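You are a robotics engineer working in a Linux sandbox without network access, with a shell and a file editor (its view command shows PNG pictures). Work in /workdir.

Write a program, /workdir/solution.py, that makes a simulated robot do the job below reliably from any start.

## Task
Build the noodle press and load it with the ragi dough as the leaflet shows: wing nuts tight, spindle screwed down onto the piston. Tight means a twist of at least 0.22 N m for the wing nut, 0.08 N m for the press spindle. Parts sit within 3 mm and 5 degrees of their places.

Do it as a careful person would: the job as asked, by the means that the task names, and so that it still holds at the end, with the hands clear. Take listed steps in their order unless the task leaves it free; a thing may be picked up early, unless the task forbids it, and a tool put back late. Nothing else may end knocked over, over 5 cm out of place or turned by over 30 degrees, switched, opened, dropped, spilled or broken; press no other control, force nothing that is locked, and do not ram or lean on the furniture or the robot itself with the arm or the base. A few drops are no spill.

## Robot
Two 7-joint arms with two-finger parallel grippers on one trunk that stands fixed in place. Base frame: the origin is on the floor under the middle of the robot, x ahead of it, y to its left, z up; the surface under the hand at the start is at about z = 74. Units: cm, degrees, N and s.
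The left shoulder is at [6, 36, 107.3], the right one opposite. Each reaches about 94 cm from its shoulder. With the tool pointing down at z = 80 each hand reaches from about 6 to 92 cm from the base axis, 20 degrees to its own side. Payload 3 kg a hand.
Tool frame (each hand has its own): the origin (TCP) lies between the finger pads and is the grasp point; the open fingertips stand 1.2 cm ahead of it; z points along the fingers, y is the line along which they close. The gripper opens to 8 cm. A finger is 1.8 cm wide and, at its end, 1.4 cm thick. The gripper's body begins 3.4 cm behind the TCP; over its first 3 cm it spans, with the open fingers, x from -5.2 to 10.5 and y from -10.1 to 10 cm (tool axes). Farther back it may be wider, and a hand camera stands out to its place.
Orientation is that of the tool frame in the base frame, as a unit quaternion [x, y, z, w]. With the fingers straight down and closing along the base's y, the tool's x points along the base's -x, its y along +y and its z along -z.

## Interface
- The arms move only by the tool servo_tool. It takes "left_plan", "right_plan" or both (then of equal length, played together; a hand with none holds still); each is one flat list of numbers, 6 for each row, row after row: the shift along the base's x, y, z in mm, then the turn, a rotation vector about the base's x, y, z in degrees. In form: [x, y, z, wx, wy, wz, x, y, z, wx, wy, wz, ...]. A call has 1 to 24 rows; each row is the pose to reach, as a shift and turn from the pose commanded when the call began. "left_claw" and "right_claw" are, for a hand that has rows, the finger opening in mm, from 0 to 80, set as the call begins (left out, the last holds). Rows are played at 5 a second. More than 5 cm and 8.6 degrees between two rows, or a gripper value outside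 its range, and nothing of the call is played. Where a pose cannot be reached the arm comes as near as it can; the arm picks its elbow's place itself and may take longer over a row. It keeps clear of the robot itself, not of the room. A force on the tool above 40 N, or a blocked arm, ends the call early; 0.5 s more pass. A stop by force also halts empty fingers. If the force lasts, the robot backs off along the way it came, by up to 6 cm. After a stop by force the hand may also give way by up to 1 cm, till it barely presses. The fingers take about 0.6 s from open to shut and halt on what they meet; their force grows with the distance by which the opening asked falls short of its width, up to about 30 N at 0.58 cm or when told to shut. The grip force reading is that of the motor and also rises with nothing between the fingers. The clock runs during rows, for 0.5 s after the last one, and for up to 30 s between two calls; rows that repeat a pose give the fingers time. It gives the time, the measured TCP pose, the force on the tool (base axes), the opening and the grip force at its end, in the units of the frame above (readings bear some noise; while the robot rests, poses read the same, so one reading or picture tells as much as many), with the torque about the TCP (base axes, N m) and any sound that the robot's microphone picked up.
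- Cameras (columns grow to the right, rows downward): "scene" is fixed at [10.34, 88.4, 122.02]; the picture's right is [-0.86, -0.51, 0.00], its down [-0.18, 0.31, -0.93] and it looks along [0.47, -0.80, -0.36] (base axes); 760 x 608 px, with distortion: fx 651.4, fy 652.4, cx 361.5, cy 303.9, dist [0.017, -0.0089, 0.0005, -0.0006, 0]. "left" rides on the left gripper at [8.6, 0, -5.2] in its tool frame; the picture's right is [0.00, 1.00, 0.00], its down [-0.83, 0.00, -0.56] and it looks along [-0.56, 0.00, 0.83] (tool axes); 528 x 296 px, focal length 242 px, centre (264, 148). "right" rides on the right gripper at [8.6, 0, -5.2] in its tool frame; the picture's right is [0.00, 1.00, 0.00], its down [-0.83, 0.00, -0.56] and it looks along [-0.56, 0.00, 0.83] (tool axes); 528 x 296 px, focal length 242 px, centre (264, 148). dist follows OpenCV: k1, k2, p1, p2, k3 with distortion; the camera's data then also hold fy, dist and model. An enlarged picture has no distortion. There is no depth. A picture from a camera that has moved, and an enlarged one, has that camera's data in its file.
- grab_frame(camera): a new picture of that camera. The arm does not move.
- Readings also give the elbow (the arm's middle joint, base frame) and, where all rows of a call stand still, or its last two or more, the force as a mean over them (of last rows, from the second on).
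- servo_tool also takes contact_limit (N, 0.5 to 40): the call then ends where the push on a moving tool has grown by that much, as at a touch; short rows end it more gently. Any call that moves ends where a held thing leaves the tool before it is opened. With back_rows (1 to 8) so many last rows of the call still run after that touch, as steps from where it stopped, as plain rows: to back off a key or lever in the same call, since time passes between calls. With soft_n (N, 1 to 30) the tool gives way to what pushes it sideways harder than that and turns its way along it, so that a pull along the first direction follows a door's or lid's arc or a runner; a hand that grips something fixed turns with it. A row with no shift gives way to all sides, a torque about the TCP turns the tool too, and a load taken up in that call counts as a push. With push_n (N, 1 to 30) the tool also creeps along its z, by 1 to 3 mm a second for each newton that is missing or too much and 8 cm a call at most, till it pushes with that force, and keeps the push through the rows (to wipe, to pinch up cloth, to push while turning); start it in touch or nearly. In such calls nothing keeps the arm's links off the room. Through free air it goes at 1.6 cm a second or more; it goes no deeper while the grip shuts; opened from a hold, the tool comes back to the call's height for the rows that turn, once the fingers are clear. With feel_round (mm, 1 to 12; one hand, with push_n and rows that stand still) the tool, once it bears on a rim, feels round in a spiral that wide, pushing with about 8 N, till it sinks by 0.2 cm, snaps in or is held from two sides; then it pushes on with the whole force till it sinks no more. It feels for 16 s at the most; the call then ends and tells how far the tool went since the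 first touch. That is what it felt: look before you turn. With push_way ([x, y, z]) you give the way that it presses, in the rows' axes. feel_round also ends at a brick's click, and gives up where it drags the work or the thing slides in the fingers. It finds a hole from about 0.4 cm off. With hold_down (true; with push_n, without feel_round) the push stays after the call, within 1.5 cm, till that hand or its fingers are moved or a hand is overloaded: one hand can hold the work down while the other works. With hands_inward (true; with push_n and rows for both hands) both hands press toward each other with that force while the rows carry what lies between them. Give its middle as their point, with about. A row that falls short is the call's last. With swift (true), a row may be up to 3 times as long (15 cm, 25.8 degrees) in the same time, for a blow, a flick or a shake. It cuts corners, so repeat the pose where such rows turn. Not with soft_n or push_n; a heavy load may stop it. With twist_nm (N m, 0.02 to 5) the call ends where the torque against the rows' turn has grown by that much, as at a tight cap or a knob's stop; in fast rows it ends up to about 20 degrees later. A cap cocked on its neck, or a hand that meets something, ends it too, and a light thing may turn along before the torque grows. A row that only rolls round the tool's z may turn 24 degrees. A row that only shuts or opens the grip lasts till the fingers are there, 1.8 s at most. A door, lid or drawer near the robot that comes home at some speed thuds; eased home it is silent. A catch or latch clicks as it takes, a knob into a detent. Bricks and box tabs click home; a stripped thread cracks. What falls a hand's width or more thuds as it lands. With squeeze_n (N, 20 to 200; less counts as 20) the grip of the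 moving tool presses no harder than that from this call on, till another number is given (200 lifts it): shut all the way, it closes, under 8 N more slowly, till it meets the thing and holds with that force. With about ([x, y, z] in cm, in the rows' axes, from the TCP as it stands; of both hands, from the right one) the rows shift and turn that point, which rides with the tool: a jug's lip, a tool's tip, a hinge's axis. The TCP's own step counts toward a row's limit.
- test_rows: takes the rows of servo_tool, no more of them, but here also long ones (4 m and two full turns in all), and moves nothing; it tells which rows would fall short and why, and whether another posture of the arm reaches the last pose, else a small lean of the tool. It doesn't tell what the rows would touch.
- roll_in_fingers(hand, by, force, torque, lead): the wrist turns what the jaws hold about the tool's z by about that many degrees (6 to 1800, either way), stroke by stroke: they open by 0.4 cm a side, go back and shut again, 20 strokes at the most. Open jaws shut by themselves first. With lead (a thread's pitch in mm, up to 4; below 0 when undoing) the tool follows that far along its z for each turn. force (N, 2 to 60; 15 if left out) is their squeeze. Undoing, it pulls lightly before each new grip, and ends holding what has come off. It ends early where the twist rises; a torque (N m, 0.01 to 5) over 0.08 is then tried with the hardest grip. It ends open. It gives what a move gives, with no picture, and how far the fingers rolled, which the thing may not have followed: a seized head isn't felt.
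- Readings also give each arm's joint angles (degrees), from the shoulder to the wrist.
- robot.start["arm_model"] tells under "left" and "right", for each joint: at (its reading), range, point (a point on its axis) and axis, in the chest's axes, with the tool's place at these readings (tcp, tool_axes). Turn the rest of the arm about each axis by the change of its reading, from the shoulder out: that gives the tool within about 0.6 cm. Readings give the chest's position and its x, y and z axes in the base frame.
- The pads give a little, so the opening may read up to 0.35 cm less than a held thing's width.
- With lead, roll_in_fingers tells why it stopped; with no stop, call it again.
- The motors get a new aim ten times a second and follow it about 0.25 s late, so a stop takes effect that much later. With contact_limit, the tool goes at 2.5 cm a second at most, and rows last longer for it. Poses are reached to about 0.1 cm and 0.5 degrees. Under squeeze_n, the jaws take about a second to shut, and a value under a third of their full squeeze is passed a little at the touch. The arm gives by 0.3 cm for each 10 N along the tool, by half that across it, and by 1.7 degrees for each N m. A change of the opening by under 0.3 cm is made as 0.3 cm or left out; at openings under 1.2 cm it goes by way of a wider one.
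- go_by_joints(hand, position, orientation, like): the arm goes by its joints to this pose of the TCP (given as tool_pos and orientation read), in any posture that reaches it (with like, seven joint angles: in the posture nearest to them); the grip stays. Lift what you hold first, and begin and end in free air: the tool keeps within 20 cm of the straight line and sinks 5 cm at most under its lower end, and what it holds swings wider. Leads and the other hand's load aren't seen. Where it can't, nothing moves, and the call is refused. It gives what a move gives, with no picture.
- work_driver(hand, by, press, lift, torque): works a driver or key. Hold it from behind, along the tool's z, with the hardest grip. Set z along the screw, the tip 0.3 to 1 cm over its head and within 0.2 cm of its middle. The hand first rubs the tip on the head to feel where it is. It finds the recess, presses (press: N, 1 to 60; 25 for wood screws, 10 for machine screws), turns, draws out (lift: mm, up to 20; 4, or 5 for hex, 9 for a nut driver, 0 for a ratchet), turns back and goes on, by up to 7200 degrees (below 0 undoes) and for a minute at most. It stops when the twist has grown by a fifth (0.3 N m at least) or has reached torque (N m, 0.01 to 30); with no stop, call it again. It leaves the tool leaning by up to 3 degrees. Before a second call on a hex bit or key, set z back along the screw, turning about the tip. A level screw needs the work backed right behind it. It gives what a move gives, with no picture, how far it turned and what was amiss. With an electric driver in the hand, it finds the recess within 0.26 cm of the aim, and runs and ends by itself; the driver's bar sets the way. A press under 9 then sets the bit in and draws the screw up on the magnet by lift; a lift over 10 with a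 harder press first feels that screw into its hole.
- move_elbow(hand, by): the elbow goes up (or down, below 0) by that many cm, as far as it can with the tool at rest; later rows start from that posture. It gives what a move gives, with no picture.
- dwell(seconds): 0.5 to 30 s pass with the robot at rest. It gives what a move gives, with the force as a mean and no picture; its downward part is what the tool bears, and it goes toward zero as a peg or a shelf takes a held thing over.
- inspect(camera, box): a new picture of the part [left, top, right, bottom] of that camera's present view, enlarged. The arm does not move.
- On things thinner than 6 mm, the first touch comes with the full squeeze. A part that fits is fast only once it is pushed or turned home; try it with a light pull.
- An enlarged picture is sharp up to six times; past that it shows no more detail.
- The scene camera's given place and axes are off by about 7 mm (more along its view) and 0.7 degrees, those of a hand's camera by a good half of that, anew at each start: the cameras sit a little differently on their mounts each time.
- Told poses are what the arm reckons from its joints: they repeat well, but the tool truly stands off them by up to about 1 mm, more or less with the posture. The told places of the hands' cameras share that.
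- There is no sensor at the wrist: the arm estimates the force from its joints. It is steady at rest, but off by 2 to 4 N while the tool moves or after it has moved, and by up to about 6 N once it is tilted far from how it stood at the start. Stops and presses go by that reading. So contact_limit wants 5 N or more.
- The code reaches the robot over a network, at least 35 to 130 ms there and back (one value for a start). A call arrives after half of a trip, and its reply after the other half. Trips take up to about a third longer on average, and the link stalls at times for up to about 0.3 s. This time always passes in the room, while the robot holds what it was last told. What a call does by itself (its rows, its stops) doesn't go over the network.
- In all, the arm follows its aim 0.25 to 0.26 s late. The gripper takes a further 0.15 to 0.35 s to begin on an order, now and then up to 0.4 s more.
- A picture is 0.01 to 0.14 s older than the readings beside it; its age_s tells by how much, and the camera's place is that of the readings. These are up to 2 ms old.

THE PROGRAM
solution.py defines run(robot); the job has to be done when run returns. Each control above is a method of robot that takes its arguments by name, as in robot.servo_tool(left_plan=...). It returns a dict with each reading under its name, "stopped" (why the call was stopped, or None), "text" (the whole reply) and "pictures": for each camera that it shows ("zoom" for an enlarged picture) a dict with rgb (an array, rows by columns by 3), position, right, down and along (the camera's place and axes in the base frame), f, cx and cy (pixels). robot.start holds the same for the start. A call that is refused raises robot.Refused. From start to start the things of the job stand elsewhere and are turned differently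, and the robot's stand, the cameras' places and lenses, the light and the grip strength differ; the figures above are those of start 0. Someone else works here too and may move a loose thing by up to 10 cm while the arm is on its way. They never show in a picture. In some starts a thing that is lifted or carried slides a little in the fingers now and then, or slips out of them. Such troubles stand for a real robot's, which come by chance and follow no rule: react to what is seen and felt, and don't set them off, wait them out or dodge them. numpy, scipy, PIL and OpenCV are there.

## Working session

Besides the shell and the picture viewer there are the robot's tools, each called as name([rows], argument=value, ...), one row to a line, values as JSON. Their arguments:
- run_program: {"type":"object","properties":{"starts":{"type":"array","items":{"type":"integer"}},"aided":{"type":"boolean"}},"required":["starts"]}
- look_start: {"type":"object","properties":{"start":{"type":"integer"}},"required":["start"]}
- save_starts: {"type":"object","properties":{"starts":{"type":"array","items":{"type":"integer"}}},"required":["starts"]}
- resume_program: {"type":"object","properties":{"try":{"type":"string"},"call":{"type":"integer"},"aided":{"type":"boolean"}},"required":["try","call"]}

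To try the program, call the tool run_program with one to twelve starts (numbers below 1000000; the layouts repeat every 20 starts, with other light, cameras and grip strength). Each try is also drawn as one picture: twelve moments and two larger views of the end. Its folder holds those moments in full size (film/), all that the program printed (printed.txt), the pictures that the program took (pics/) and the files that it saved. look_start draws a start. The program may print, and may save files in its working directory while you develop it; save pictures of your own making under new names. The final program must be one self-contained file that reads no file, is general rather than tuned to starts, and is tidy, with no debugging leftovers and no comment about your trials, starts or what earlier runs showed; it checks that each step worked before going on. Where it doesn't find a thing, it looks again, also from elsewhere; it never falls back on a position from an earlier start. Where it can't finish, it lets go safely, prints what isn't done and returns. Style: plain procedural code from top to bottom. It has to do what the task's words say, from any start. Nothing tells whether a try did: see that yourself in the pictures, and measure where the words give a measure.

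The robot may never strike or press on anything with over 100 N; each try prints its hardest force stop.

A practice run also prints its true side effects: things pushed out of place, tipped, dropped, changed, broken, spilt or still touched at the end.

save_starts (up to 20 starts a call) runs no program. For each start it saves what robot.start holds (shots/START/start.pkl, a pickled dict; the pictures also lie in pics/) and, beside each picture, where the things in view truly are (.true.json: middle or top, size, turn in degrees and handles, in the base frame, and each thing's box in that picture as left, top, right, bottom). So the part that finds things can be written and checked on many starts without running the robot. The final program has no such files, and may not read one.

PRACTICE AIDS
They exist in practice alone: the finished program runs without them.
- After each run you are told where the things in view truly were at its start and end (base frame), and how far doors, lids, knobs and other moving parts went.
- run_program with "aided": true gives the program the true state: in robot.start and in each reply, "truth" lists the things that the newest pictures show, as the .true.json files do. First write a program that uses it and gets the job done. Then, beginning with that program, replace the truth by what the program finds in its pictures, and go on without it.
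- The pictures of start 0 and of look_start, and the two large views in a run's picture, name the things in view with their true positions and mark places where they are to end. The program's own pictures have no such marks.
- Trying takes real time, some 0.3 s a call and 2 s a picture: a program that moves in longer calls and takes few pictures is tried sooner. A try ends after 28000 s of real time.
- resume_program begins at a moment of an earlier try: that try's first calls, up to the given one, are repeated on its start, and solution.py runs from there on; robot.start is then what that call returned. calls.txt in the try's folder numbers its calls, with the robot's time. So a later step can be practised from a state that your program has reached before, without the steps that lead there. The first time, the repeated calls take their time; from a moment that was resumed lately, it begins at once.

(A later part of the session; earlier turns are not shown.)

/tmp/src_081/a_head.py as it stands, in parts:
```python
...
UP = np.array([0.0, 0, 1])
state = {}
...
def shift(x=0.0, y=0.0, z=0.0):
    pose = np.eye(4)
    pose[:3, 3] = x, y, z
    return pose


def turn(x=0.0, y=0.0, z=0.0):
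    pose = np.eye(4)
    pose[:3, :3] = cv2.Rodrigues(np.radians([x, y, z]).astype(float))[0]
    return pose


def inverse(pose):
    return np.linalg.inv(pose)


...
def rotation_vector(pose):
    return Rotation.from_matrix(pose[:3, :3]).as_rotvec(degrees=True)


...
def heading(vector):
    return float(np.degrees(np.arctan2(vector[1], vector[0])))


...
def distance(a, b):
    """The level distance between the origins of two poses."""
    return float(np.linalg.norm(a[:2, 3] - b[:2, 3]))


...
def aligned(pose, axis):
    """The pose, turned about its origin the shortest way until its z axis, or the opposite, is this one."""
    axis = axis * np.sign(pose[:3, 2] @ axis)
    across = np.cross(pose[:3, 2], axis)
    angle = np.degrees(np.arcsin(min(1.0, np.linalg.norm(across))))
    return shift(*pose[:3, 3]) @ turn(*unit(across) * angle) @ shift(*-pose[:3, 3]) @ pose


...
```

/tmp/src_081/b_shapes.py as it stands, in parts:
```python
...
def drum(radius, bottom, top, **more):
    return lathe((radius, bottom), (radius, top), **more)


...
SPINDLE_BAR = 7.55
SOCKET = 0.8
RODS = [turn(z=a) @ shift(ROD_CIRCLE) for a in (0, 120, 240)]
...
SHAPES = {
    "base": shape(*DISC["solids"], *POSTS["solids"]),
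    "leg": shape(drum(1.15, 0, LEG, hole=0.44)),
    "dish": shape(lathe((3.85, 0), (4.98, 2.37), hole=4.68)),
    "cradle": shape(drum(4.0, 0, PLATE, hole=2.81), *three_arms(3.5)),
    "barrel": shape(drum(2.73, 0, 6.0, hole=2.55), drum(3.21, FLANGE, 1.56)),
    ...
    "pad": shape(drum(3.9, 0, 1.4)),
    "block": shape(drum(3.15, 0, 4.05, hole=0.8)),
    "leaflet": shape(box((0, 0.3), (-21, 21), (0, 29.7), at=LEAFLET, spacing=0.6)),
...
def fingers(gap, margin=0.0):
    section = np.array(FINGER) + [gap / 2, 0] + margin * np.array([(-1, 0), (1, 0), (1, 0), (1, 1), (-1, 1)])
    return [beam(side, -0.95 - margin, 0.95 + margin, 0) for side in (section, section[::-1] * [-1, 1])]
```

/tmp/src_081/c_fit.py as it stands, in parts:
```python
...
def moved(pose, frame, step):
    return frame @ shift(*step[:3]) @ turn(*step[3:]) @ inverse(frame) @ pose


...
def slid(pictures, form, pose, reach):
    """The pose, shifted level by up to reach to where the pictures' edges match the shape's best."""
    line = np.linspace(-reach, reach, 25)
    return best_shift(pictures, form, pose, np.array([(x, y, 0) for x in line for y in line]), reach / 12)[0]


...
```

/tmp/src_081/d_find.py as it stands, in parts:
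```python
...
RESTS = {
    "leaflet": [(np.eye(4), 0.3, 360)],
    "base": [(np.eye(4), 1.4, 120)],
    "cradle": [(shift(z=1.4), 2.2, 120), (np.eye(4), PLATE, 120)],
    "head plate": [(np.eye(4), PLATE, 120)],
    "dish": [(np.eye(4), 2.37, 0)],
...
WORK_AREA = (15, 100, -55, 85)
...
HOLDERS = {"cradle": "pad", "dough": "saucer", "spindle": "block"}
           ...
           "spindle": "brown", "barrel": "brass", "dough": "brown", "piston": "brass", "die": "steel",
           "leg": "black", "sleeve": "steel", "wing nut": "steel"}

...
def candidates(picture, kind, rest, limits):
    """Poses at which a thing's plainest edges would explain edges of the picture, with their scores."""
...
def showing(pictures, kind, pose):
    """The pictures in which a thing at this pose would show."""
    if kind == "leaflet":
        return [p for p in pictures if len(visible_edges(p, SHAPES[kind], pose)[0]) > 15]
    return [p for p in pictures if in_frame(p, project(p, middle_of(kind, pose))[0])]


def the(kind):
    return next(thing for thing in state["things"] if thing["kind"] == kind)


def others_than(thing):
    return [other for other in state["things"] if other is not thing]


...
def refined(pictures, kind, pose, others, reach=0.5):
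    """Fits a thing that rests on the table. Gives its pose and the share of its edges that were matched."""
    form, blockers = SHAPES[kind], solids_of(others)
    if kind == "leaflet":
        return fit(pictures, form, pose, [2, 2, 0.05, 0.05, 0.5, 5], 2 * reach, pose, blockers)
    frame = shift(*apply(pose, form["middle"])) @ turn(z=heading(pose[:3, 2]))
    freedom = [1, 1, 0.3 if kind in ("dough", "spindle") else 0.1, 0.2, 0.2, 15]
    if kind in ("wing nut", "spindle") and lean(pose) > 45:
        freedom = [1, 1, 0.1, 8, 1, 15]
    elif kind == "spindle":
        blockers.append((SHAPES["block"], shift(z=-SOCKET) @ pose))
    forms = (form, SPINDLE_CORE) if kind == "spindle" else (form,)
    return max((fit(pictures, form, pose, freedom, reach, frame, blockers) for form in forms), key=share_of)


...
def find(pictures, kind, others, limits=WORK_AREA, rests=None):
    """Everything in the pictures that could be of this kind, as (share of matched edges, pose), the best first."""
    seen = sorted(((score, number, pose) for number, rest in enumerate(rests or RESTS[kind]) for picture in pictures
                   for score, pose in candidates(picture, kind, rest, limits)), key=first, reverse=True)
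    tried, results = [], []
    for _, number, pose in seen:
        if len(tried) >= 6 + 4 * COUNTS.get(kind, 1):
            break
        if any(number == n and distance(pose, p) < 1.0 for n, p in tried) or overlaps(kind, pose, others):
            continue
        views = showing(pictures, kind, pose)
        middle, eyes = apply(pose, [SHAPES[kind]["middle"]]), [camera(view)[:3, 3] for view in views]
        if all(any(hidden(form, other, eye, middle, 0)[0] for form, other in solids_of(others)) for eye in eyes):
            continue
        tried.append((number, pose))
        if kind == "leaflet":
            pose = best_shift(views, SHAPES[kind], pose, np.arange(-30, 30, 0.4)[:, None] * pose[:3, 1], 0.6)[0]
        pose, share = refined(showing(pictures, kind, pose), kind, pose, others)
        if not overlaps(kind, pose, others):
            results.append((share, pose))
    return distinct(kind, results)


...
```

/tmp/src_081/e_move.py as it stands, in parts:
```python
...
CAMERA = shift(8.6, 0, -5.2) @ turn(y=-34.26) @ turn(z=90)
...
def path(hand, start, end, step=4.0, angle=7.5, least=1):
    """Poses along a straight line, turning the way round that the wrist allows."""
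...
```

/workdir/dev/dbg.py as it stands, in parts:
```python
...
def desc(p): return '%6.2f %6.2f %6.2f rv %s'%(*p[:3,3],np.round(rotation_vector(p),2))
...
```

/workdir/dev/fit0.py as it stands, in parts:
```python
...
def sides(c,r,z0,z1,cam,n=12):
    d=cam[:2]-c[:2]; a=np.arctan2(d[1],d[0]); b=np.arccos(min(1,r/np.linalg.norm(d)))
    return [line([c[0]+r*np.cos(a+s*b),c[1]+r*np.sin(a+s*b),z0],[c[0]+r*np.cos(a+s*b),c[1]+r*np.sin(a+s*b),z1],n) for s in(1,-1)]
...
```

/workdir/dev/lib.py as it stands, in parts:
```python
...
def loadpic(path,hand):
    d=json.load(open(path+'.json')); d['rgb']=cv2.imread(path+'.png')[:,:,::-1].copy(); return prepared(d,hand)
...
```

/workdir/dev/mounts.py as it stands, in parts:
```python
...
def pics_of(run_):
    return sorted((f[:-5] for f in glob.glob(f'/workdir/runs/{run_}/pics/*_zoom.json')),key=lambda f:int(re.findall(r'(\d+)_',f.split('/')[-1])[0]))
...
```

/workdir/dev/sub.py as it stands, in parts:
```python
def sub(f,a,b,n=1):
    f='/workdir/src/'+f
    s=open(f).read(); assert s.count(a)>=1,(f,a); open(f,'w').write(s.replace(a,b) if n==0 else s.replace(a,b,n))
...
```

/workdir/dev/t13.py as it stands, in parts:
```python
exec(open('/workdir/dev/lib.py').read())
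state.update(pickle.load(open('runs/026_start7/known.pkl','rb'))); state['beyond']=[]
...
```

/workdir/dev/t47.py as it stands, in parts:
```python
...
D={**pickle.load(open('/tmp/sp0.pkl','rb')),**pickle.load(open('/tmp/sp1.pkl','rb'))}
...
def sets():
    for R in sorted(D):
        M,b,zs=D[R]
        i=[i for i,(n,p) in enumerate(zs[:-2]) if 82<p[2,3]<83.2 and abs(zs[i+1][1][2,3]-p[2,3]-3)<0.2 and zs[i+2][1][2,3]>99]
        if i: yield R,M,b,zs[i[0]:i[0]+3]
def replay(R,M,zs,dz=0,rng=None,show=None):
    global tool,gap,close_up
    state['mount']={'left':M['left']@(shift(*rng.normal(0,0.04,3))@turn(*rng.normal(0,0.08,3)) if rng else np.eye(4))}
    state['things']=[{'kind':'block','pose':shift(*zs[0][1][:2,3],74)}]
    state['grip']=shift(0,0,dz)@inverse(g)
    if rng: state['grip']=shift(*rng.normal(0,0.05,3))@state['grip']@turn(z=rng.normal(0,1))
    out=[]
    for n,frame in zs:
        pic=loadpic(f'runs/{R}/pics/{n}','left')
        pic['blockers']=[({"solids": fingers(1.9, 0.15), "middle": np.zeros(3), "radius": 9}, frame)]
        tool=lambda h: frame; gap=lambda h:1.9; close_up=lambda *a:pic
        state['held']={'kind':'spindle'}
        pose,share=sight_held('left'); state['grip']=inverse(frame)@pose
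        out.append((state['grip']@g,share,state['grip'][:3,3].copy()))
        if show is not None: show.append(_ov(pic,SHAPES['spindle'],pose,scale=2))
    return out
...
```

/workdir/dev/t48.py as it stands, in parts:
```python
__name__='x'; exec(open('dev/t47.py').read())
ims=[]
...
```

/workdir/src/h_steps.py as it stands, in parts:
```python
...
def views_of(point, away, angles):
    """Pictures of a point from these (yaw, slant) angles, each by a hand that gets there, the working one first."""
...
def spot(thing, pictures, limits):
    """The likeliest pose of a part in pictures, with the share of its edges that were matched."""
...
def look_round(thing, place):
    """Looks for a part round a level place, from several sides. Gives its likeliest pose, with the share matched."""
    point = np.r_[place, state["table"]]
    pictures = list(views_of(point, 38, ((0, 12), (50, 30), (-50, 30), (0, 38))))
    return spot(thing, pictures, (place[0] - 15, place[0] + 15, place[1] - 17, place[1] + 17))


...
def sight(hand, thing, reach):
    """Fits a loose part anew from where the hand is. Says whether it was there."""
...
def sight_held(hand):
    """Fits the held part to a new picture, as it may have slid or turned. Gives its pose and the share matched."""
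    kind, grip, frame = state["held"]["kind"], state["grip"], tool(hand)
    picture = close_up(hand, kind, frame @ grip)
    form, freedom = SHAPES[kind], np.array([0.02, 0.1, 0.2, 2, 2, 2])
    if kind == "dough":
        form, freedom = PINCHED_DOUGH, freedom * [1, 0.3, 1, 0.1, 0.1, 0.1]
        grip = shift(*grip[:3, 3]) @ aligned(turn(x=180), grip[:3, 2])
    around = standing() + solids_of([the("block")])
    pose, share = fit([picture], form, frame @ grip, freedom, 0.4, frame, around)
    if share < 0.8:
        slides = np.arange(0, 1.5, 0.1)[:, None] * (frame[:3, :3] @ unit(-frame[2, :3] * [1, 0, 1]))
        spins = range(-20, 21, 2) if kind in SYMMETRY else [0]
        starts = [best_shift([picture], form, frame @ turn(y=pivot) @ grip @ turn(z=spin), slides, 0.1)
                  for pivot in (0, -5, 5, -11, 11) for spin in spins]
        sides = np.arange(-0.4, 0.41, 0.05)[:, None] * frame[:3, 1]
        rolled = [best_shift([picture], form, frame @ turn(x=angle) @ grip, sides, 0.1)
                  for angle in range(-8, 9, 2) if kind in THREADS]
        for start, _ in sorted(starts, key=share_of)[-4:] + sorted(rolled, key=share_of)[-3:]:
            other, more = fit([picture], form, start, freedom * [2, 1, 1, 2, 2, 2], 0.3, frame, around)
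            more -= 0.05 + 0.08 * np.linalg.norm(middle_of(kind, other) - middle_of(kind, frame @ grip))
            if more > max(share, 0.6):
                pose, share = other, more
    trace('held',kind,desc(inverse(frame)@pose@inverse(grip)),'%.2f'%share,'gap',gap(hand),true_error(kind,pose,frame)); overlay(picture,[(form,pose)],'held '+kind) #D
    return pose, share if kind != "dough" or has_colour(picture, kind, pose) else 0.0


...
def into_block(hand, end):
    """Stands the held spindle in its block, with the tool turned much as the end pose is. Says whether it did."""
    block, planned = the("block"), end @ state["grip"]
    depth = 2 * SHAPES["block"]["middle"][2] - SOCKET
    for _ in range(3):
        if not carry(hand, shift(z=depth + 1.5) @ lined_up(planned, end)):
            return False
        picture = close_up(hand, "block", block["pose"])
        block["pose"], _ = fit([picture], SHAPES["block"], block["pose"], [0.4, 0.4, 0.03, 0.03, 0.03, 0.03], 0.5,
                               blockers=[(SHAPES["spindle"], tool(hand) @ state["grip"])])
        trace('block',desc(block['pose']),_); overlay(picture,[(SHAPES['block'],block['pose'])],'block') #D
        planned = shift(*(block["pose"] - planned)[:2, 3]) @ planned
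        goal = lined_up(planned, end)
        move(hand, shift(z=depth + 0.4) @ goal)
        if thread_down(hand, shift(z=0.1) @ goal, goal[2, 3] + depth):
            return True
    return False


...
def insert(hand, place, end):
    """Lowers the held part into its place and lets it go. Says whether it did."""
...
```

```bash
cd /workdir && cp -r src /tmp/src_081b && python - <<'E'
import sys
sys.path.insert(0,'/workdir/dev')
from sub import *
sub('b_shapes.py','SOCKET = 0.8','SOCKET = 0.9')
sub('d_find.py','0.3 if kind in ("dough", "spindle") else 0.1, 0.2, 0.2, 15]','{"dough": 0.3, "spindle": 0.02}.get(kind, 0.1), 0.2, 0.2, 15]')
sub('h_steps.py','''        grip = shift(*grip[:3, 3]) @ aligned(turn(x=180), grip[:3, 2])
    around''','''        grip = shift(*grip[:3, 3]) @ aligned(turn(x=180), grip[:3, 2])
    if kind == "spindle":
        freedom = freedom * [5, 1, 1, 0.5, 1, 1]
        grip = turn(*np.degrees(grip[1, 2] * np.cross([0, 1, 0], grip[:3, 2]))) @ grip
    around''')
E
cat > dev/t49.py <<'E'
__name__='x'; exec(open('dev/t47.py').read())
if len(sys.argv)>2:
    for f in sorted(glob.glob('/tmp/src_081/*.py')): exec(compile(open(f).read(),f,'exec'))
    def overlay(*a,**k): pass
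    def trace(*a): pass
def replay2(R,M,b,zs,rng=None,dz=0):
    global tool,gap,close_up
    state['mount']={'left':M['left']@(shift(*rng.normal(0,0.03,3))@turn(*rng.normal(0,0.05,3)) if rng else np.eye(4))}; state['table']=b[2,3]
    allz=D[R][2]; i=[n for n,_ in allz].index(zs[0][0])
    pose=zs[0][1]@inverse(g); pose=shift(z=state['table']+0.9+dz-pose[2,3])@aligned(pose,UP)
    thing={'kind':'spindle','pose':pose,'missed':[]}
    state['things']=[{'kind':'block','pose':shift(*zs[0][1][:2,3],state['table'])},thing]
    ok=[]
    for (n,frame),reach in zip(allz[i-2:i],(0.9,0.3)):
        pic=loadpic(f'runs/{R}/pics/{n}','left'); pic['blockers']=[({"solids": fingers(3.56, 0.15), "middle": np.zeros(3), "radius": 9}, frame)]
        close_up=lambda *a:pic
        ok.append(sight('left',thing,reach))
    state['grip']=inverse(zs[0][1])@thing['pose']; first_=state['grip']@g
    out=[]
    for n,frame in zs:
        pic=loadpic(f'runs/{R}/pics/{n}','left')
        pic['blockers']=[({"solids": fingers(1.9, 0.15), "middle": np.zeros(3), "radius": 9}, frame)]
        tool=lambda h: frame; gap=lambda h:1.9; close_up=lambda *a:pic
        state['held']=thing
        pose,share=sight_held('left'); state['grip']=inverse(frame)@pose
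        out.append((state['grip']@g,share,state['grip'][:3,3].copy()))
    return ok,first_,out
rng=np.random.default_rng(1)
for R,M,b,zs in list(sets())[int(sys.argv[1])::2]:
    ok,f,o=replay2(R,M,b,zs)
    tips=np.array([replay2(R,M,b,zs,rng,rng.normal(0,0.1))[2][-1][2] for _ in range(4)])
    print(R[-3:],ok,f[:3,3].round(2),'|'.join('%s %s %.2f'%((p[:3,3]-f[:3,3])[::2].round(2),np.round(rotation_vector(p)[:2],1),s) for p,s,_ in o[1:]),o[-1][2].round(2),'dev',np.abs(tips-o[-1][2]).max(0).round(2),flush=True)
E
(python dev/t49.py 0 > /tmp/a0 2>&1 &  python dev/t49.py 1 > /tmp/a1 2>&1; wait); cat /tmp/a0 /tmp/a1 | sort
```

```text
200 [True, True] [-0.   -0.07 -0.13] [ 0.03 -0.04] [0.8 0.3] 0.84|[-0.04 -0.01] [ 0.9 -0.9] 0.83 [-0.16 -0.11  7.71] dev [0.02 0.04 0.1 ]
201 [True, True] [-0.07 -0.08 -0.07] [ 0.05 -0.01] [0.4 0. ] 0.84|[ 0.   -0.01] [ 0.6 -0.9] 0.87 [-0.19 -0.12  7.77] dev [0.03 0.04 0.1 ]
202 [True, True] [-0.04  0.03  0.06] [-0.01 -0.12] [-0.1 -1.5] 0.84|[-0.04 -0.08] [ 0.  -1.1] 0.88 [-0.23  0.02  7.83] dev [0.04 0.04 0.07]
203 [True, True] [ 0.14  0.08 -0.01] [-0.   -0.02] [-0.4  0.4] 0.90|[-0.01  0.03] [ 0.2 -0.9] 0.88 [ 0.02 -0.    7.87] dev [0.06 0.03 0.06]
204 [True, True] [ 0.16 -0.08 -0.16] [-0.02  0.01] [0.6 0.2] 0.83|[-0.1   0.05] [ 0.4 -0.7] 0.88 [-0.03  0.02  7.74] dev [0.24 0.02 0.03]
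205 [True, True] [-0.08 -0.05  0.16] [-0.03 -0.03] [0.8 0.2] 0.82|[-0.11  0.02] [ 1.  -0.8] 0.85 [-0.3  -0.05  8.02] dev [0.04 0.02 0.03]
207 [True, True] [ 0.13 -0.04 -0.02] [ 0.01 -0.03] [0.4 0.6] 0.75|[-0.04 -0.01] [ 0.3 -0.8] 0.86 [-0.02 -0.04  7.82] dev [0.04 0.04 0.03]
208 [True, True] [0.12 0.08 0.05] [ 0.04 -0.05] [-0.3  0.2] 0.87|[-0.01 -0.02] [-0. -1.] 0.87 [-0.03  0.04  7.89] dev [0.04 0.04 0.07]
209 [True, True] [ 0.    0.07 -0.15] [ 0.02 -0.04] [-0.5  0.2] 0.81|[-0.07 -0.  ] [-0.3 -0.7] 0.86 [-0.16  0.07  7.69] dev [0.08 0.08 0.03]
210 [True, True] [ 0.02 -0.04 -0.09] [ 0.06 -0.04] [0.1 0.4] 0.83|[ 0.06 -0.13] [ 0.5 -0.7] 0.86 [-0.01 -0.04  7.63] dev [0.09 0.08 0.03]
212 [True, True] [ 0.2   0.18 -0.17] [ 0.04 -0.  ] [-0.1  0. ] 0.82|[0.02 0.02] [-0.1 -0. ] 0.75 [0.21 0.16 7.7 ] dev [0.21 0.05 0.03]
213 [True, True] [-0.   -0.04  0.08] [ 0.04 -0.04] [0.7 0.1] 0.85|[-0.05  0.  ] [ 0.7 -0.7] 0.88 [-0.15 -0.03  7.93] dev [0.01 0.05 0.03]
214 [True, True] [0.01 0.04 0.02] [ 0.02 -0.02] [-0.1  0.1] 0.81|[-0.07  0.02] [ 0.  -0.7] 0.86 [-0.17  0.01  7.89] dev [0.08 0.09 0.04]
215 [True, True] [ 0.29 -0.06 -0.32] [ 0.05 -0.02] [1.1 0.9] 0.92|[ 0.04 -0.08] [ 1.1 -0.5] 0.86 [ 0.25 -0.08  7.45] dev [0.07 0.09 0.05]
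216 [True, True] [ 0.32  0.05 -0.09] [ 0.03 -0.06] [-0.3  0.1] 0.82|[-0.02 -0.06] [-0.3 -1. ] 0.90 [0.17 0.03 7.7 ] dev [0.03 0.03 0.03]
217 [True, True] [ 0.03  0.08 -0.01] [-0.   -0.02] [-1.1 -0.2] 0.86|[-0.01 -0.07] [-0.9 -1.2] 0.90 [-0.15  0.09  7.77] dev [0.05 0.03 0.04]
218 [True, True] [ 0.16  0.04 -0.1 ] [-0.01 -0.  ] [0.2 0.1] 0.86|[-0.09  0.04] [ 0.2 -1. ] 0.86 [-0.06 -0.01  7.79] dev [0.05 0.06 0.05]
219 [True, True] [ 0.14  0.03 -0.08] [ 0.   -0.03] [ 0.3 -0.1] 0.87|[-0.08  0.  ] [ 0.4 -1.1] 0.89 [-0.08 -0.04  7.77] dev [0.06 0.06 0.04]
221 [True, True] [0.   0.08 0.01] [-0.02  0.  ] [-0.4  0.3] 0.86|[-0.08  0.03] [-0.2 -0.6] 0.85 [-0.17  0.06  7.9 ] dev [0.35 0.04 0.06]
223 [True, True] [-0.05  0.03  0.14] [ 0.06 -0.04] [-0.8 -0.1] 0.90|[-0.02  0.  ] [-0.5 -1.3] 0.86 [-0.25  0.02  7.99] dev [0.04 0.05 0.06]
224 [True, True] [ 0.03 -0.06 -0.03] [-0.02 -0.03] [-0.3  0.4] 0.85|[-0.09 -0.  ] [-0.3 -0.6] 0.84 [-0.14 -0.05  7.81] dev [0.03 0.04 0.04]
225 [True, True] [-0.01  0.07  0.01] [ 0.06 -0.03] [-0.5 -0.1] 0.85|[-0.01  0.  ] [-0.1 -0.8] 0.88 [-0.13 -0.01  7.86] dev [0.03 0.04 0.04]
226 [True, True] [ 0.14 -0.01 -0.08] [-0.01  0.01] [0.5 0.4] 0.88|[-0.06  0.02] [ 0.5 -0.4] 0.91 [ 0.02 -0.    7.79] dev [0.04 0.04 0.03]
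227 [True, True] [ 0.45  0.01 -0.59] [ 0.03 -0.  ] [-0.1  0.4] 0.79|[ 0.01 -0.04] [-0.1 -0.8] 0.85 [ 0.35 -0.    7.22] dev [0.05 0.05 0.03]
228 [True, True] [-0.01 -0.    0.09] [ 0.01 -0.  ] [0.4 0. ] 0.83|[-0.04  0.03] [ 0.4 -0.8] 0.85 [-0.17  0.01  7.96] dev [0.04 0.05 0.03]
229 [True, True] [ 0.12 -0.   -0.05] [ 0.04 -0.06] [-0.4  0.2] 0.87|[ 0.   -0.11] [-0.3 -1. ] 0.90 [-0.01  0.02  7.69] dev [0.04 0.06 0.04]
230 [True, True] [-0.06 -0.08 -0.06] [ 0.05 -0.01] [0.4 0.3] 0.86|[-0.02  0.01] [ 0.6 -1. ] 0.83 [-0.22 -0.09  7.8 ] dev [0.05 0.05 0.05]
231 [True, True] [-0.18 -0.02  0.07] [ 0.07 -0.03] [-0.4  0.3] 0.91|[-0.01  0.01] [-0.1 -0.8] 0.90 [-0.31  0.02  7.93] dev [0.05 0.05 0.05]
232 [True, True] [ 0.03 -0.06 -0.04] [ 0.   -0.02] [ 0.4 -0.1] 0.84|[-0.12  0.24] [ 0.2 -1.2] 0.82 [-0.25  0.01  8.05] dev [0.05 0.06 0.06]
233 [True, True] [0.14 0.05 0.01] [-0.01 -0.03] [-0.4  0.3] 0.89|[-0.08  0.13] [ 0.  -0.7] 0.89 [-0.03  0.03  7.99] dev [0.05 0.06 0.07]
234 [True, True] [-0.02 -0.03 -0.03] [-0.01 -0.04] [0.7 0.3] 0.80|[-0.08 -0.01] [ 0.6 -0.6] 0.87 [-0.19  0.    7.8 ] dev [0.05 0.04 0.03]
235 [True, True] [ 0.05 -0.02  0.  ] [ 0.02 -0.02] [-0.5  0.5] 0.87|[-0.09  0.05] [-0.4 -1.1] 0.87 [-0.2  -0.01  7.9 ] dev [0.06 0.04 0.03]
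```

```bash
cd /workdir && grep -n "def look_round" -A32 src/h_steps.py | cut -c1-150
```

```text
38:def look_round(thing, place):
39-    """Looks for a part round a level place, from several sides. Gives its likeliest pose, with the share matched."""
40-    point = np.r_[place, state["table"]]
41-    pictures = list(views_of(point, 38, ((0, 12), (50, 30), (-50, 30), (0, 38))))
42-    return spot(thing, pictures, (place[0] - 15, place[0] + 15, place[1] - 17, place[1] + 17))
43-
44-
45-def look_for(thing):
46-    """Finds a part that isn't where it was: near there, all over the table, on other things. Says whether it did."""
47-    kind = thing["kind"]
48-    perches = [the(other)["pose"][:2, 3] for other in ("base", *HOLDERS.values())]
49-    best = look_round(thing, thing["pose"][:2, 3])
50-    for offset in (0, 12, -12):
51-        if best[0] > 0.62:
52-            break
53-        share, pose = spot(thing, survey(offset), WORK_AREA)
54-        places = [pose[:2, 3]] if share > 0.3 else []
55-        for place in places + perches * (offset == 0):
56-            if best[0] <= 0.62:
57-                best = max(best, look_round(thing, place), key=first)
58-    share, pose = best
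59-    if share < 0.45:
60-        return False
61-    thing["pose"] = reversed_pose(kind, pose) if kind in REVERSIBLE and pose[2, 2] < -0.5 else pose
62-    if kind in HOLDERS and lean(pose) < 5 and abs(pose[2, 3] - state["table"] - RESTS[kind][0][0][2, 3]) < 0.25:
63-        the(HOLDERS[kind])["pose"] = shift(*pose[:2, 3], state["table"])
64-    return True
65-
66-
67-def found_elsewhere(thing):
68-    """Looks anew for a part that may have been mistaken or moved. Says whether it lies elsewhere."""
69-    known = middle_of(thing["kind"], thing["pose"])
70-    thing["missed"].append(thing["pose"])
```

```bash
cd /workdir && python - <<'E'
import sys
sys.path.insert(0,'/workdir/dev')
from sub import *
sub('h_steps.py','''def look_round(thing, place):
    """Looks for a part round a level place, from several sides. Gives its likeliest pose, with the share matched."""
    point = np.r_[place, state["table"]]
    pictures = list(views_of(point, 38, ((0, 12), (50, 30), (-50, 30), (0, 38))))
    return spot(thing, pictures, (place[0] - 15, place[0] + 15, place[1] - 17, place[1] + 17))
''','''def look_round(place):
    """Pictures of a level place from several sides, and the area of the table that they cover."""
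    pictures = list(views_of(np.r_[place, state["table"]], 38, ((0, 12), (50, 30), (-50, 30), (0, 38))))
    return pictures, (place[0] - 15, place[0] + 15, place[1] - 17, place[1] + 17)


def look_for_block():
    """Finds the spindle's empty block again, as it may have been moved."""
    block = the("block")
    pictures, limits = look_round(block["pose"][:2, 3])
    for share, pose in find(pictures, "block", others_than(block), limits, [(np.eye(4), BLOCK, 0)])[:1]:
        trace('block',desc(pose),share) #D
        if share > 0.55:
            block["pose"] = pose
''')
sub('h_steps.py','best = look_round(thing, thing["pose"][:2, 3])','best = spot(thing, *look_round(thing["pose"][:2, 3]))')
sub('h_steps.py','best = max(best, look_round(thing, place), key=first)','best = max(best, spot(thing, *look_round(place)), key=first)')
sub('h_steps.py','''        the(HOLDERS[kind])["pose"] = shift(*pose[:2, 3], state["table"])
    return True''','''        the(HOLDERS[kind])["pose"] = shift(*pose[:2, 3], state["table"])
    elif kind == "spindle":
        look_for_block()
    return True''')
sub('h_steps.py','depth = 2 * SHAPES["block"]["middle"][2] - SOCKET','depth = BLOCK - SOCKET')
sub('b_shapes.py','SOCKET = 0.9','BLOCK = 4.05\nSOCKET = 0.9')
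sub('b_shapes.py','drum(3.15, 0, 4.05, hole=0.8)','drum(3.15, 0, BLOCK, hole=0.8)')
sub('d_find.py','"wing nut": "steel"}','"wing nut": "steel", "block": "brown"}')
E
sed -n 88,110p src/b_shapes.py; grep -n "look_round" src/*.py dev/dbg.py | cut -c1-160
cat > dev/t50.py <<'E'
__name__='x'; exec(open('dev/t47.py').read())
R='081_start227'; M,b,zs=D[R]; state['mount']=M; state['table']=b[2,3]
for ns in ((1259,1262,1265,1268),(1299,1302,1305,1308),(1338,1341,1344,1347),(1395,1398,1401,1404)):
    pics=[loadpic(f'runs/{R}/pics/{n}_zoom','left') for n in ns]
    for p in pics: p['blockers']=[({"solids": fingers(8, 0.15), "middle": np.zeros(3), "radius": 9}, p['told']@inverse(CAMERA))]
    t=time.time()
    print(ns,[(round(s,2),p[:3,3].round(2)) for s,p in find(pics,'block',[],(45,75,33,67),[(np.eye(4),BLOCK,0)])],'%.1fs'%(time.time()-t))
for R in sorted(D):
    M,b,zs=D[R]; state['mount']=M; state['table']=b[2,3]
    pics=[loadpic(f,'right' if i<8 else 'left') for i,f in enumerate(pics_of(R)[:16])]
    for p in pics: p['blockers']=[({"solids": fingers(8, 0.15), "middle": np.zeros(3), "radius": 9}, p['told']@inverse(CAMERA))]
    r=find(pics,'spindle',[],rests=RESTS['spindle'][:1])
    at=[p for n,p in zs if 82<p[2,3]<83.2]
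    print(R[-3:],[(round(s,2),p[:3,3].round(2).tolist()) for s,p in r[:2]],at[-1][:2,3].round(2) if at else '',flush=True)
E
python dev/t50.py
```

```text
def three_arms(inner):
    angles = np.linspace(-np.pi / 2, np.pi / 2, 25)
    tip = np.c_[ROD_CIRCLE + 1.3 * np.cos(angles), 1.3 * np.sin(angles)]
    outline = np.vstack([[inner, -1.3], tip, [inner, 1.3]])
    return [slab(outline, 0, PLATE, holes=[(ROD_CIRCLE, 0, 0.44)], at=turn(z=a)) for a in (0, 120, 240)]


ROD_CIRCLE = 6.8
ROD_TOP = 15.92
BASE_TOP = 1.74
LEG = 5.5
SLEEVE = 6.2
PLATE = 0.8
FLANGE = 1.15
SPINDLE_BAR = 7.55
BLOCK = 4.05
SOCKET = 0.9
RODS = [turn(z=a) @ shift(ROD_CIRCLE) for a in (0, 120, 240)]
CRADLE = BASE_TOP + LEG
BARREL = CRADLE + PLATE - FLANGE
MOUTH = BARREL + 6.0
src/h_steps.py:38:def look_round(place):
src/h_steps.py:47:    pictures, limits = look_round(block["pose"][:2, 3])
src/h_steps.py:58:    best = spot(thing, *look_round(thing["pose"][:2, 3]))
src/h_steps.py:66:                best = max(best, spot(thing, *look_round(place)), key=first)
(1259, 1262, 1265, 1268) [(0.97, array([55.02, 47.69, 73.99])), (0.29, array([69.07, 34.01, 74.  ]))] 0.4s
(1299, 1302, 1305, 1308) [(0.97, array([55.02, 47.68, 74.02])), (0.27, array([69.09, 33.99, 73.98]))] 0.4s
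(1338, 1341, 1344, 1347) [(0.97, array([53.02, 47.69, 74.02])), (0.3, array([69.09, 34.03, 73.98]))] 0.3s
(1395, 1398, 1401, 1404) [(0.38, array([44.96, 48.99, 74.09])), (0.27, array([69.08, 34.05, 73.97]))] 0.3s
200 [(0.82, [58.02, 34.48, 74.89]), (0.32, [61.95, 30.99, 74.92])] [58.01 34.54]
201 [(0.84, [51.49, 37.16, 74.94]), (0.26, [66.58, 29.9, 74.96])] [51.43 37.32]
202 [(0.8, [36.89, 51.93, 75.0]), (0.29, [44.89, -45.93, 75.01])] [36.86 51.99]
203 [(0.61, [39.76, 42.11, 74.97]), (0.39, [50.95, -50.75, 74.98])] [39.67 41.92]
204 [(0.8, [41.35, 53.34, 74.98]), (0.18, [54.6, -48.07, 74.99])] [41.23 53.31]
205 [(0.81, [37.64, 39.09, 75.03]), (0.27, [44.94, 31.17, 75.02])] [37.66 39.23]
206 [(0.77, [32.66, 48.41, 74.97]), (0.31, [46.86, -45.95, 74.98])] [ 40.43 -10.35]
207 [(0.82, [59.78, 49.57, 74.97]), (0.28, [54.5, -46.59, 74.97])] [59.71 49.58]
208 [(0.82, [53.12, 47.09, 74.9]), (0.22, [83.75, 28.01, 74.92])] [53.17 47.08]
209 [(0.82, [47.21, 41.66, 74.99]), (0.32, [45.33, 25.51, 75.02])] [47.16 41.72]
210 [(0.49, [48.58, 32.88, 74.97]), (0.16, [61.11, 28.33, 74.97])] [48.42 32.87]
211 [(0.82, [48.67, 54.41, 74.97]), (0.26, [37.81, 45.55, 74.97])] 
212 [(0.77, [42.5, 52.16, 75.09]), (0.19, [56.08, 58.74, 75.09])] [42.53 51.93]
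213 [(0.63, [41.53, 40.03, 74.98]), (0.27, [39.49, 40.02, 74.98])] [41.52 39.98]
214 [(0.67, [48.96, 34.95, 74.99]), (0.26, [58.7, 26.54, 74.99])] [48.89 35.08]
215 [(0.74, [43.07, 53.48, 74.97]), (0.28, [52.1, -42.6, 74.97])] [43.4 53.3]
216 [(0.82, [50.04, 55.21, 74.93]), (0.29, [48.85, -42.48, 74.94])] [50.06 55.44]
217 [(0.88, [48.96, 48.15, 74.98]), (0.3, [53.13, -46.67, 75.0])] [48.93 48.09]
218 [(0.79, [39.41, 43.06, 74.99]), (0.37, [53.49, -50.72, 75.0])] [39.4  42.94]
219 [(0.8, [46.93, 45.14, 74.96]), (0.24, [44.86, 45.05, 74.98])] [46.91 45.14]
220 [(0.82, [57.95, 34.44, 74.93]), (0.28, [61.76, 31.06, 74.96])] 
221 [(0.86, [51.34, 37.23, 74.92]), (0.34, [54.43, -51.09, 74.94])] [51.26 37.26]
222 [(0.82, [36.76, 51.8, 74.98]), (0.26, [54.58, 60.55, 74.98])] 
223 [(0.56, [39.76, 42.04, 74.95]), (0.27, [48.19, 31.38, 74.95])] [39.55 42.05]
224 [(0.67, [41.38, 53.25, 74.81]), (0.24, [56.06, -48.74, 74.81])] [41.41 53.35]
225 [(0.76, [37.63, 38.86, 74.94]), (0.37, [51.75, -50.93, 74.96])] [37.51 38.89]
226 [(0.68, [32.85, 48.42, 74.96]), (0.3, [53.29, -42.61, 74.96])] [32.91 48.36]
227 [(0.57, [59.94, 49.54, 74.97]), (0.25, [62.62, 34.74, 74.97])] [73.98 49.65]
228 [(0.79, [53.22, 47.23, 74.99]), (0.21, [60.7, 34.2, 75.0])] [53.22 47.33]
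229 [(0.84, [47.27, 41.54, 75.0]), (0.38, [47.38, -50.8, 75.02])] [47.29 41.42]
230 [(0.81, [48.49, 32.78, 74.94]), (0.25, [56.61, 26.53, 74.95])] [48.43 32.89]
231 [(0.8, [48.66, 54.29, 74.93]), (0.27, [87.1, 34.73, 74.93])] [48.47 54.64]
232 [(0.75, [42.43, 52.2, 74.96]), (0.23, [53.07, 34.32, 74.96])] [42.46 52.25]
233 [(0.82, [41.48, 39.88, 74.99]), (0.25, [39.43, 39.79, 75.0])] [41.45 39.85]
234 [(0.75, [48.9, 35.06, 74.95]), (0.28, [58.53, 26.79, 74.96])] [48.95 35.14]
235 [(0.8, [42.89, 53.32, 74.96]), (0.27, [52.1, -42.7, 74.96])] [42.92 53.4 ]
```

```bash
cd /workdir && cat > dev/t51.py <<'E'
__name__='x'; exec(open('dev/t47.py').read())
for R in sorted(D):
    if R[-3:] not in ('203','210','213','214','223','224','226','227','215'): continue
    M,b,zs=D[R]; state['mount']=M; state['table']=b[2,3]
    pics=[loadpic(f,'right' if i<8 else 'left') for i,f in enumerate(pics_of(R)[:16])]
    for p in pics: p['blockers']=[({"solids": fingers(8, 0.15), "middle": np.zeros(3), "radius": 9}, p['told']@inverse(CAMERA))]
    rest=RESTS['spindle'][0]
    seen=sorted((c for p in pics for c in candidates(p,'spindle',rest,WORK_AREA)),key=first,reverse=True)
    s,best=find(pics,'spindle',[],rests=[rest])[0]
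    print(R[-3:],round(s,2),best[:2,3].round(2),round(heading(best[:3,0])%180),len(showing(pics,'spindle',best)))
    for sc,pose in [c for c in seen if distance(c[1],best)<3][:3]:
        v=showing(pics,'spindle',pose)
        o=[refined(v,'spindle',pose,[],r) for r in (0.5,0.25)]+[refined(v,'spindle',slid(v,SHAPES['spindle'],pose,0.6),[],0.25),refined(v,'spindle',best,[],0.5)]
        print('    %.2f'%sc,pose[:2,3].round(2),round(heading(pose[:3,0])%180),' | '.join('%.2f %s %.0f'%(s,p[:2,3].round(2),heading(p[:3,0])%180) for p,s in o))
E
python dev/t51.py
```

```text
203 0.61 [39.76 42.11] 134 4
    0.64 [39.82 42.2 ] 133 0.61 [39.76 42.11] 134 | 0.60 [39.78 42.14] 134 | 0.81 [39.69 42.04] 131 | 0.81 [39.7  42.05] 131
    0.61 [39.64 42.24] 127 0.74 [39.71 42.1 ] 130 | 0.67 [39.74 42.14] 128 | 0.66 [39.75 42.13] 128 | 0.81 [39.7  42.05] 131
    0.61 [39.83 41.88] 133 0.82 [39.69 42.05] 131 | 0.82 [39.7  42.03] 131 | 0.81 [39.69 42.05] 131 | 0.81 [39.7  42.05] 131
210 0.49 [48.58 32.88] 134 2
    0.60 [48.55 32.88] 133 0.49 [48.58 32.88] 134 | 0.50 [48.59 32.88] 134 | 0.77 [48.4  32.76] 131 | 0.50 [48.59 32.88] 134
    0.50 [48.61 32.81] 127 0.73 [48.44 32.78] 130 | 0.71 [48.47 32.8 ] 129 | 0.71 [48.44 32.79] 130 | 0.50 [48.59 32.88] 134
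213 0.63 [41.53 40.03] 114 4
    0.62 [41.56 40.24] 114 0.63 [41.53 40.03] 114 | 0.52 [41.55 40.12] 113 | 0.75 [41.47 39.96] 116 | 0.73 [41.47 39.97] 116
    0.61 [41.52 40.11] 114 0.70 [41.5  39.98] 115 | 0.61 [41.51 40.  ] 115 | 0.77 [41.45 39.95] 116 | 0.73 [41.47 39.97] 116
    0.57 [41.48 39.75] 114 0.78 [41.45 39.94] 117 | 0.78 [41.45 39.92] 117 | 0.77 [41.45 39.95] 116 | 0.73 [41.47 39.97] 116
214 0.67 [48.96 34.95] 102 4
    0.63 [49.13 35.02] 102 0.67 [48.96 34.95] 102 | 0.66 [48.98 34.95] 101 | 0.73 [48.95 34.94] 102 | 0.77 [48.95 34.95] 102
    0.57 [49.08 34.99] 102 0.70 [48.96 34.95] 102 | 0.68 [48.96 34.95] 101 | 0.73 [48.95 34.94] 102 | 0.77 [48.95 34.95] 102
215 0.74 [43.07 53.48] 138 3
    0.56 [43.22 53.39] 140 0.74 [43.07 53.48] 138 | 0.68 [43.14 53.44] 138 | 0.73 [42.98 53.49] 140 | 0.72 [43.   53.51] 139
223 0.56 [39.76 42.04] 134 4
    0.62 [39.8  42.14] 133 0.56 [39.76 42.04] 134 | 0.59 [39.78 42.07] 135 | 0.72 [39.67 41.97] 132 | 0.69 [39.7  41.96] 132
    0.60 [39.73 42.17] 133 0.58 [39.75 42.03] 134 | 0.57 [39.75 42.06] 134 | 0.71 [39.68 41.97] 132 | 0.69 [39.7  41.96] 132
    0.58 [39.85 41.66] 133 0.72 [39.69 41.96] 131 | 0.49 [39.87 41.73] 132 | 0.72 [39.67 41.97] 132 | 0.69 [39.7  41.96] 132
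224 0.67 [41.38 53.25] 101 3
    0.60 [41.57 53.22] 102 0.67 [41.38 53.25] 101 | 0.62 [41.45 53.24] 99 | 0.66 [41.35 53.28] 101 | 0.67 [41.36 53.27] 101
    0.57 [41.48 53.11] 102 0.67 [41.36 53.27] 101 | 0.66 [41.37 53.25] 101 | 0.65 [41.35 53.28] 101 | 0.67 [41.36 53.27] 101
226 0.68 [32.85 48.42] 144 2
    0.68 [32.81 48.63] 146 0.68 [32.85 48.42] 144 | 0.44 [32.89 48.55] 147 | 0.83 [32.84 48.27] 147 | 0.81 [32.83 48.31] 147
    0.61 [32.9  48.24] 146 0.84 [32.84 48.27] 147 | 0.81 [32.82 48.27] 147 | 0.82 [32.85 48.26] 147 | 0.81 [32.83 48.31] 147
227 0.57 [59.94 49.54] 92 6
    0.69 [60.02 49.53] 95 0.57 [59.94 49.54] 92 | 0.56 [60.   49.52] 92 | 0.85 [59.77 49.58] 96 | 0.84 [59.77 49.58] 96
    0.66 [60.07 49.4 ] 95 0.58 [60.02 49.49] 92 | 0.55 [59.98 49.52] 92 | 0.85 [59.77 49.58] 96 | 0.84 [59.77 49.58] 96
    0.41 [59.82 49.41] 95 0.85 [59.77 49.58] 96 | 0.85 [59.77 49.58] 96 | 0.85 [59.77 49.58] 96 | 0.84 [59.77 49.58] 96
```

```bash
cd /workdir && python - <<'E'
import sys
sys.path.insert(0,'/workdir/dev')
from sub import *
sub('d_find.py','''        pose, share = refined(showing(pictures, kind, pose), kind, pose, others)
''','''        views = showing(pictures, kind, pose)
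        starts = [pose, slid(views, SHAPES[kind], pose, 0.6)] if kind == "spindle" else [pose]
        pose, share = max((refined(views, kind, start, others) for start in starts), key=share_of)
''')
E
sed -i 's/^for ns in/for ns in () and/' dev/t50.py; python dev/t50.py | awk '{printf "%s %s %s | ", $1,$2,$6} END{print ""}'; ./final.sh; awk 'length>122' solution.py; diff /tmp/final_6.py solution.py
```

```text
200 [(0.82, (0.32, | 201 [(0.84, (0.26, | 202 [(0.81, (0.29, | 203 [(0.81, (0.39, | 204 [(0.81, (0.32, | 205 [(0.81, (0.27, | 206 [(0.81, (0.32, | 207 [(0.82, (0.29, | 208 [(0.82, (0.23, | 209 [(0.82, (0.34, | 210 [(0.76, (0.21, | 211 [(0.82, (0.26, | 212 [(0.77, (0.25, | 213 [(0.77, (0.27, | 214 [(0.77, (0.3, | 215 [(0.74, (0.3, | 216 [(0.83, (0.32, | 217 [(0.88, (0.3, | 218 [(0.81, (0.41, | 219 [(0.8, (0.26, | 220 [(0.82, (0.3, | 221 [(0.87, (0.34, | 222 [(0.82, (0.26, | 223 [(0.73, (0.27, | 224 [(0.67, (0.24, | 225 [(0.76, (0.37, | 226 [(0.84, (0.3, | 227 [(0.85, (0.26, | 228 [(0.79, (0.22, | 229 [(0.84, (0.38, | 230 [(0.81, (0.25, | 231 [(0.8, (0.27, | 232 [(0.75, (0.23, | 233 [(0.82, (0.29, | 234 [(0.77, (0.29, | 235 [(0.8, (0.3, | 
unused ['WING', 'filled', 'run']
188c188,189
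< SOCKET = 0.8
---
> BLOCK = 4.05
> SOCKET = 0.9
239c240
<     "block": shape(drum(3.15, 0, 4.05, hole=0.8)),
---
>     "block": shape(drum(3.15, 0, BLOCK, hole=0.8)),
549c550
<            "leg": "black", "sleeve": "steel", "wing nut": "steel"}
---
>            "leg": "black", "sleeve": "steel", "wing nut": "steel", "block": "brown"}
669c670
<     freedom = [1, 1, 0.3 if kind in ("dough", "spindle") else 0.1, 0.2, 0.2, 15]
---
>     freedom = [1, 1, {"dough": 0.3, "spindle": 0.02}.get(kind, 0.1), 0.2, 0.2, 15]
723c724,726
<         pose, share = refined(showing(pictures, kind, pose), kind, pose, others)
---
>         views = showing(pictures, kind, pose)
>         starts = [pose, slid(views, SHAPES[kind], pose, 0.6)] if kind == "spindle" else [pose]
>         pose, share = max((refined(views, kind, start, others) for start in starts), key=share_of)
1414,1418c1417,1429
< def look_round(thing, place):
<     """Looks for a part round a level place, from several sides. Gives its likeliest pose, with the share matched."""
<     point = np.r_[place, state["table"]]
<     pictures = list(views_of(point, 38, ((0, 12), (50, 30), (-50, 30), (0, 38))))
<     return spot(thing, pictures, (place[0] - 15, place[0] + 15, place[1] - 17, place[1] + 17))
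---
> def look_round(place):
>     """Pictures of a level place from several sides, and the area of the table that they cover."""
>     pictures = list(views_of(np.r_[place, state["table"]], 38, ((0, 12), (50, 30), (-50, 30), (0, 38))))
>     return pictures, (place[0] - 15, place[0] + 15, place[1] - 17, place[1] + 17)
> 
> 
> def look_for_block():
>     """Finds the spindle's empty block again, as it may have been moved."""
>     block = the("block")
>     pictures, limits = look_round(block["pose"][:2, 3])
>     for share, pose in find(pictures, "block", others_than(block), limits, [(np.eye(4), BLOCK, 0)])[:1]:
>         if share > 0.55:
>             block["pose"] = pose
1425c1436
<     best = look_round(thing, thing["pose"][:2, 3])
---
>     best = spot(thing, *look_round(thing["pose"][:2, 3]))
1433c1444
<                 best = max(best, look_round(thing, place), key=first)
---
>                 best = max(best, spot(thing, *look_round(place)), key=first)
1439a1451,1452
>     elif kind == "spindle":
>         look_for_block()
1482a1496,1498
>     if kind == "spindle":
>         freedom = freedom * [5, 1, 1, 0.5, 1, 1]
>         grip = turn(*np.degrees(grip[1, 2] * np.cross([0, 1, 0], grip[:3, 2]))) @ grip
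1633c1649
<     depth = 2 * SHAPES["block"]["middle"][2] - SOCKET
---
>     depth = BLOCK - SOCKET
```

```bash
cd /workdir && cat dev/t41.py | head -40; sed -n 1,26p dev/dbg.py; cat build.sh
```

```text
exec(open('dev/t14.py').read().split("if __name__")[0]); exec(open('dev/mounts.py').read())
def overlay(*a,**k): pass
def true_error(*a): return ''
def trace(*a): pass
mounts('078_start206',shift(46.5,19.6,74))
state['things']=[{'kind':'block','pose':shift(0,0,0)}]
g0=inverse(grips('wing nut')[0][0]); state['grip']=g0
for n in (820,822,826,828):
    pic=loadpic(f'runs/078_start206/pics/{n}_zoom','left'); frame=pic['told']@inverse(CAMERA)
    pic['blockers']=[({"solids": fingers(1.64, 0.15), "middle": np.zeros(3), "radius": 9}, frame)]
    tool=lambda h: frame; gap=lambda h:1.64; close_up=lambda *a:pic
    state['held']={'kind':'wing nut'}
    pose,share=sight_held('left'); print(n,desc(inverse(frame)@pose@inverse(g0)),share); state['grip']=inverse(frame)@pose
b=mounts('078_start211',shift(63,25,74)); m=state['mount']
load('runs/075_start191/s14.pkl'); state['mount']=m
for t in state['things']: print(t['kind'],desc(t['pose']),'place' in t)
pickle.dump(dict(state),open('/tmp/s211.pkl','wb'))
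import pickle,time,sys,os
np.set_printoptions(precision=2,suppress=True,linewidth=200)
_log=[]
def trace(*a):
    with open('trace.txt','a') as f: print('[%d %.0f]'%(state.get('calls',0),state['reading']['clock']),*a,file=f)
def desc(p): return '%6.2f %6.2f %6.2f rv %s'%(*p[:3,3],np.round(rotation_vector(p),2))
_command=command
def command(name,**k):
    r=_command(name,**k); state['calls']=state.get('calls',0)+1
    if r.get('stopped'): trace('STOP',r['stopped'][:100])
    e=extra(r)
    if name not in('inspect','grab_frame') and e and 'every row is' not in e: trace('   >',name,e[:200])
    return r
def extra(r):
    return ' | '.join(l for l in r['text'].split('\n') if l and not l.startswith(('stopped in','left_','right_','left j','right j','chest','clock','truth','stops so far')))
def show(h,tag=''):
    r=state['reading']; p=tool(h)
    trace(tag,'p',p[:3,3],'rv',rotation_vector(p@np.diag([-1.,1,-1,1])),'F',r[h+'_ft_force'],'Tz',r[h+'_wrist_torque'][2],'gap',r[h+'_finger_gap'],r[h+'_finger_force'])
def save(name):
    pickle.dump({k:v for k,v in state.items() if k not in('robot','lens')},open(name+'.pkl','wb')); trace('saved',name,'at call',state['calls'])
def restore(robot,path):
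    state.update(pickle.load(open(path,'rb'))); state['robot']=robot
    state['lens']={h:dict(rgb=np.zeros((296,528,3)),f=241.9,cx=264,cy=148) for h in HANDS}
    if os.path.exists(os.path.dirname(path)+'/pics/000_left.json'):
        import json
        for h in HANDS: state['lens'][h]['f']=json.load(open(os.path.dirname(path)+f'/pics/000_{h}.json'))['f']
#!/bin/bash
cd /workdir; cat src/*.py dev/dbg.py $1 > solution.py; python -c "compile(open('solution.py').read(),'s','exec')"
```

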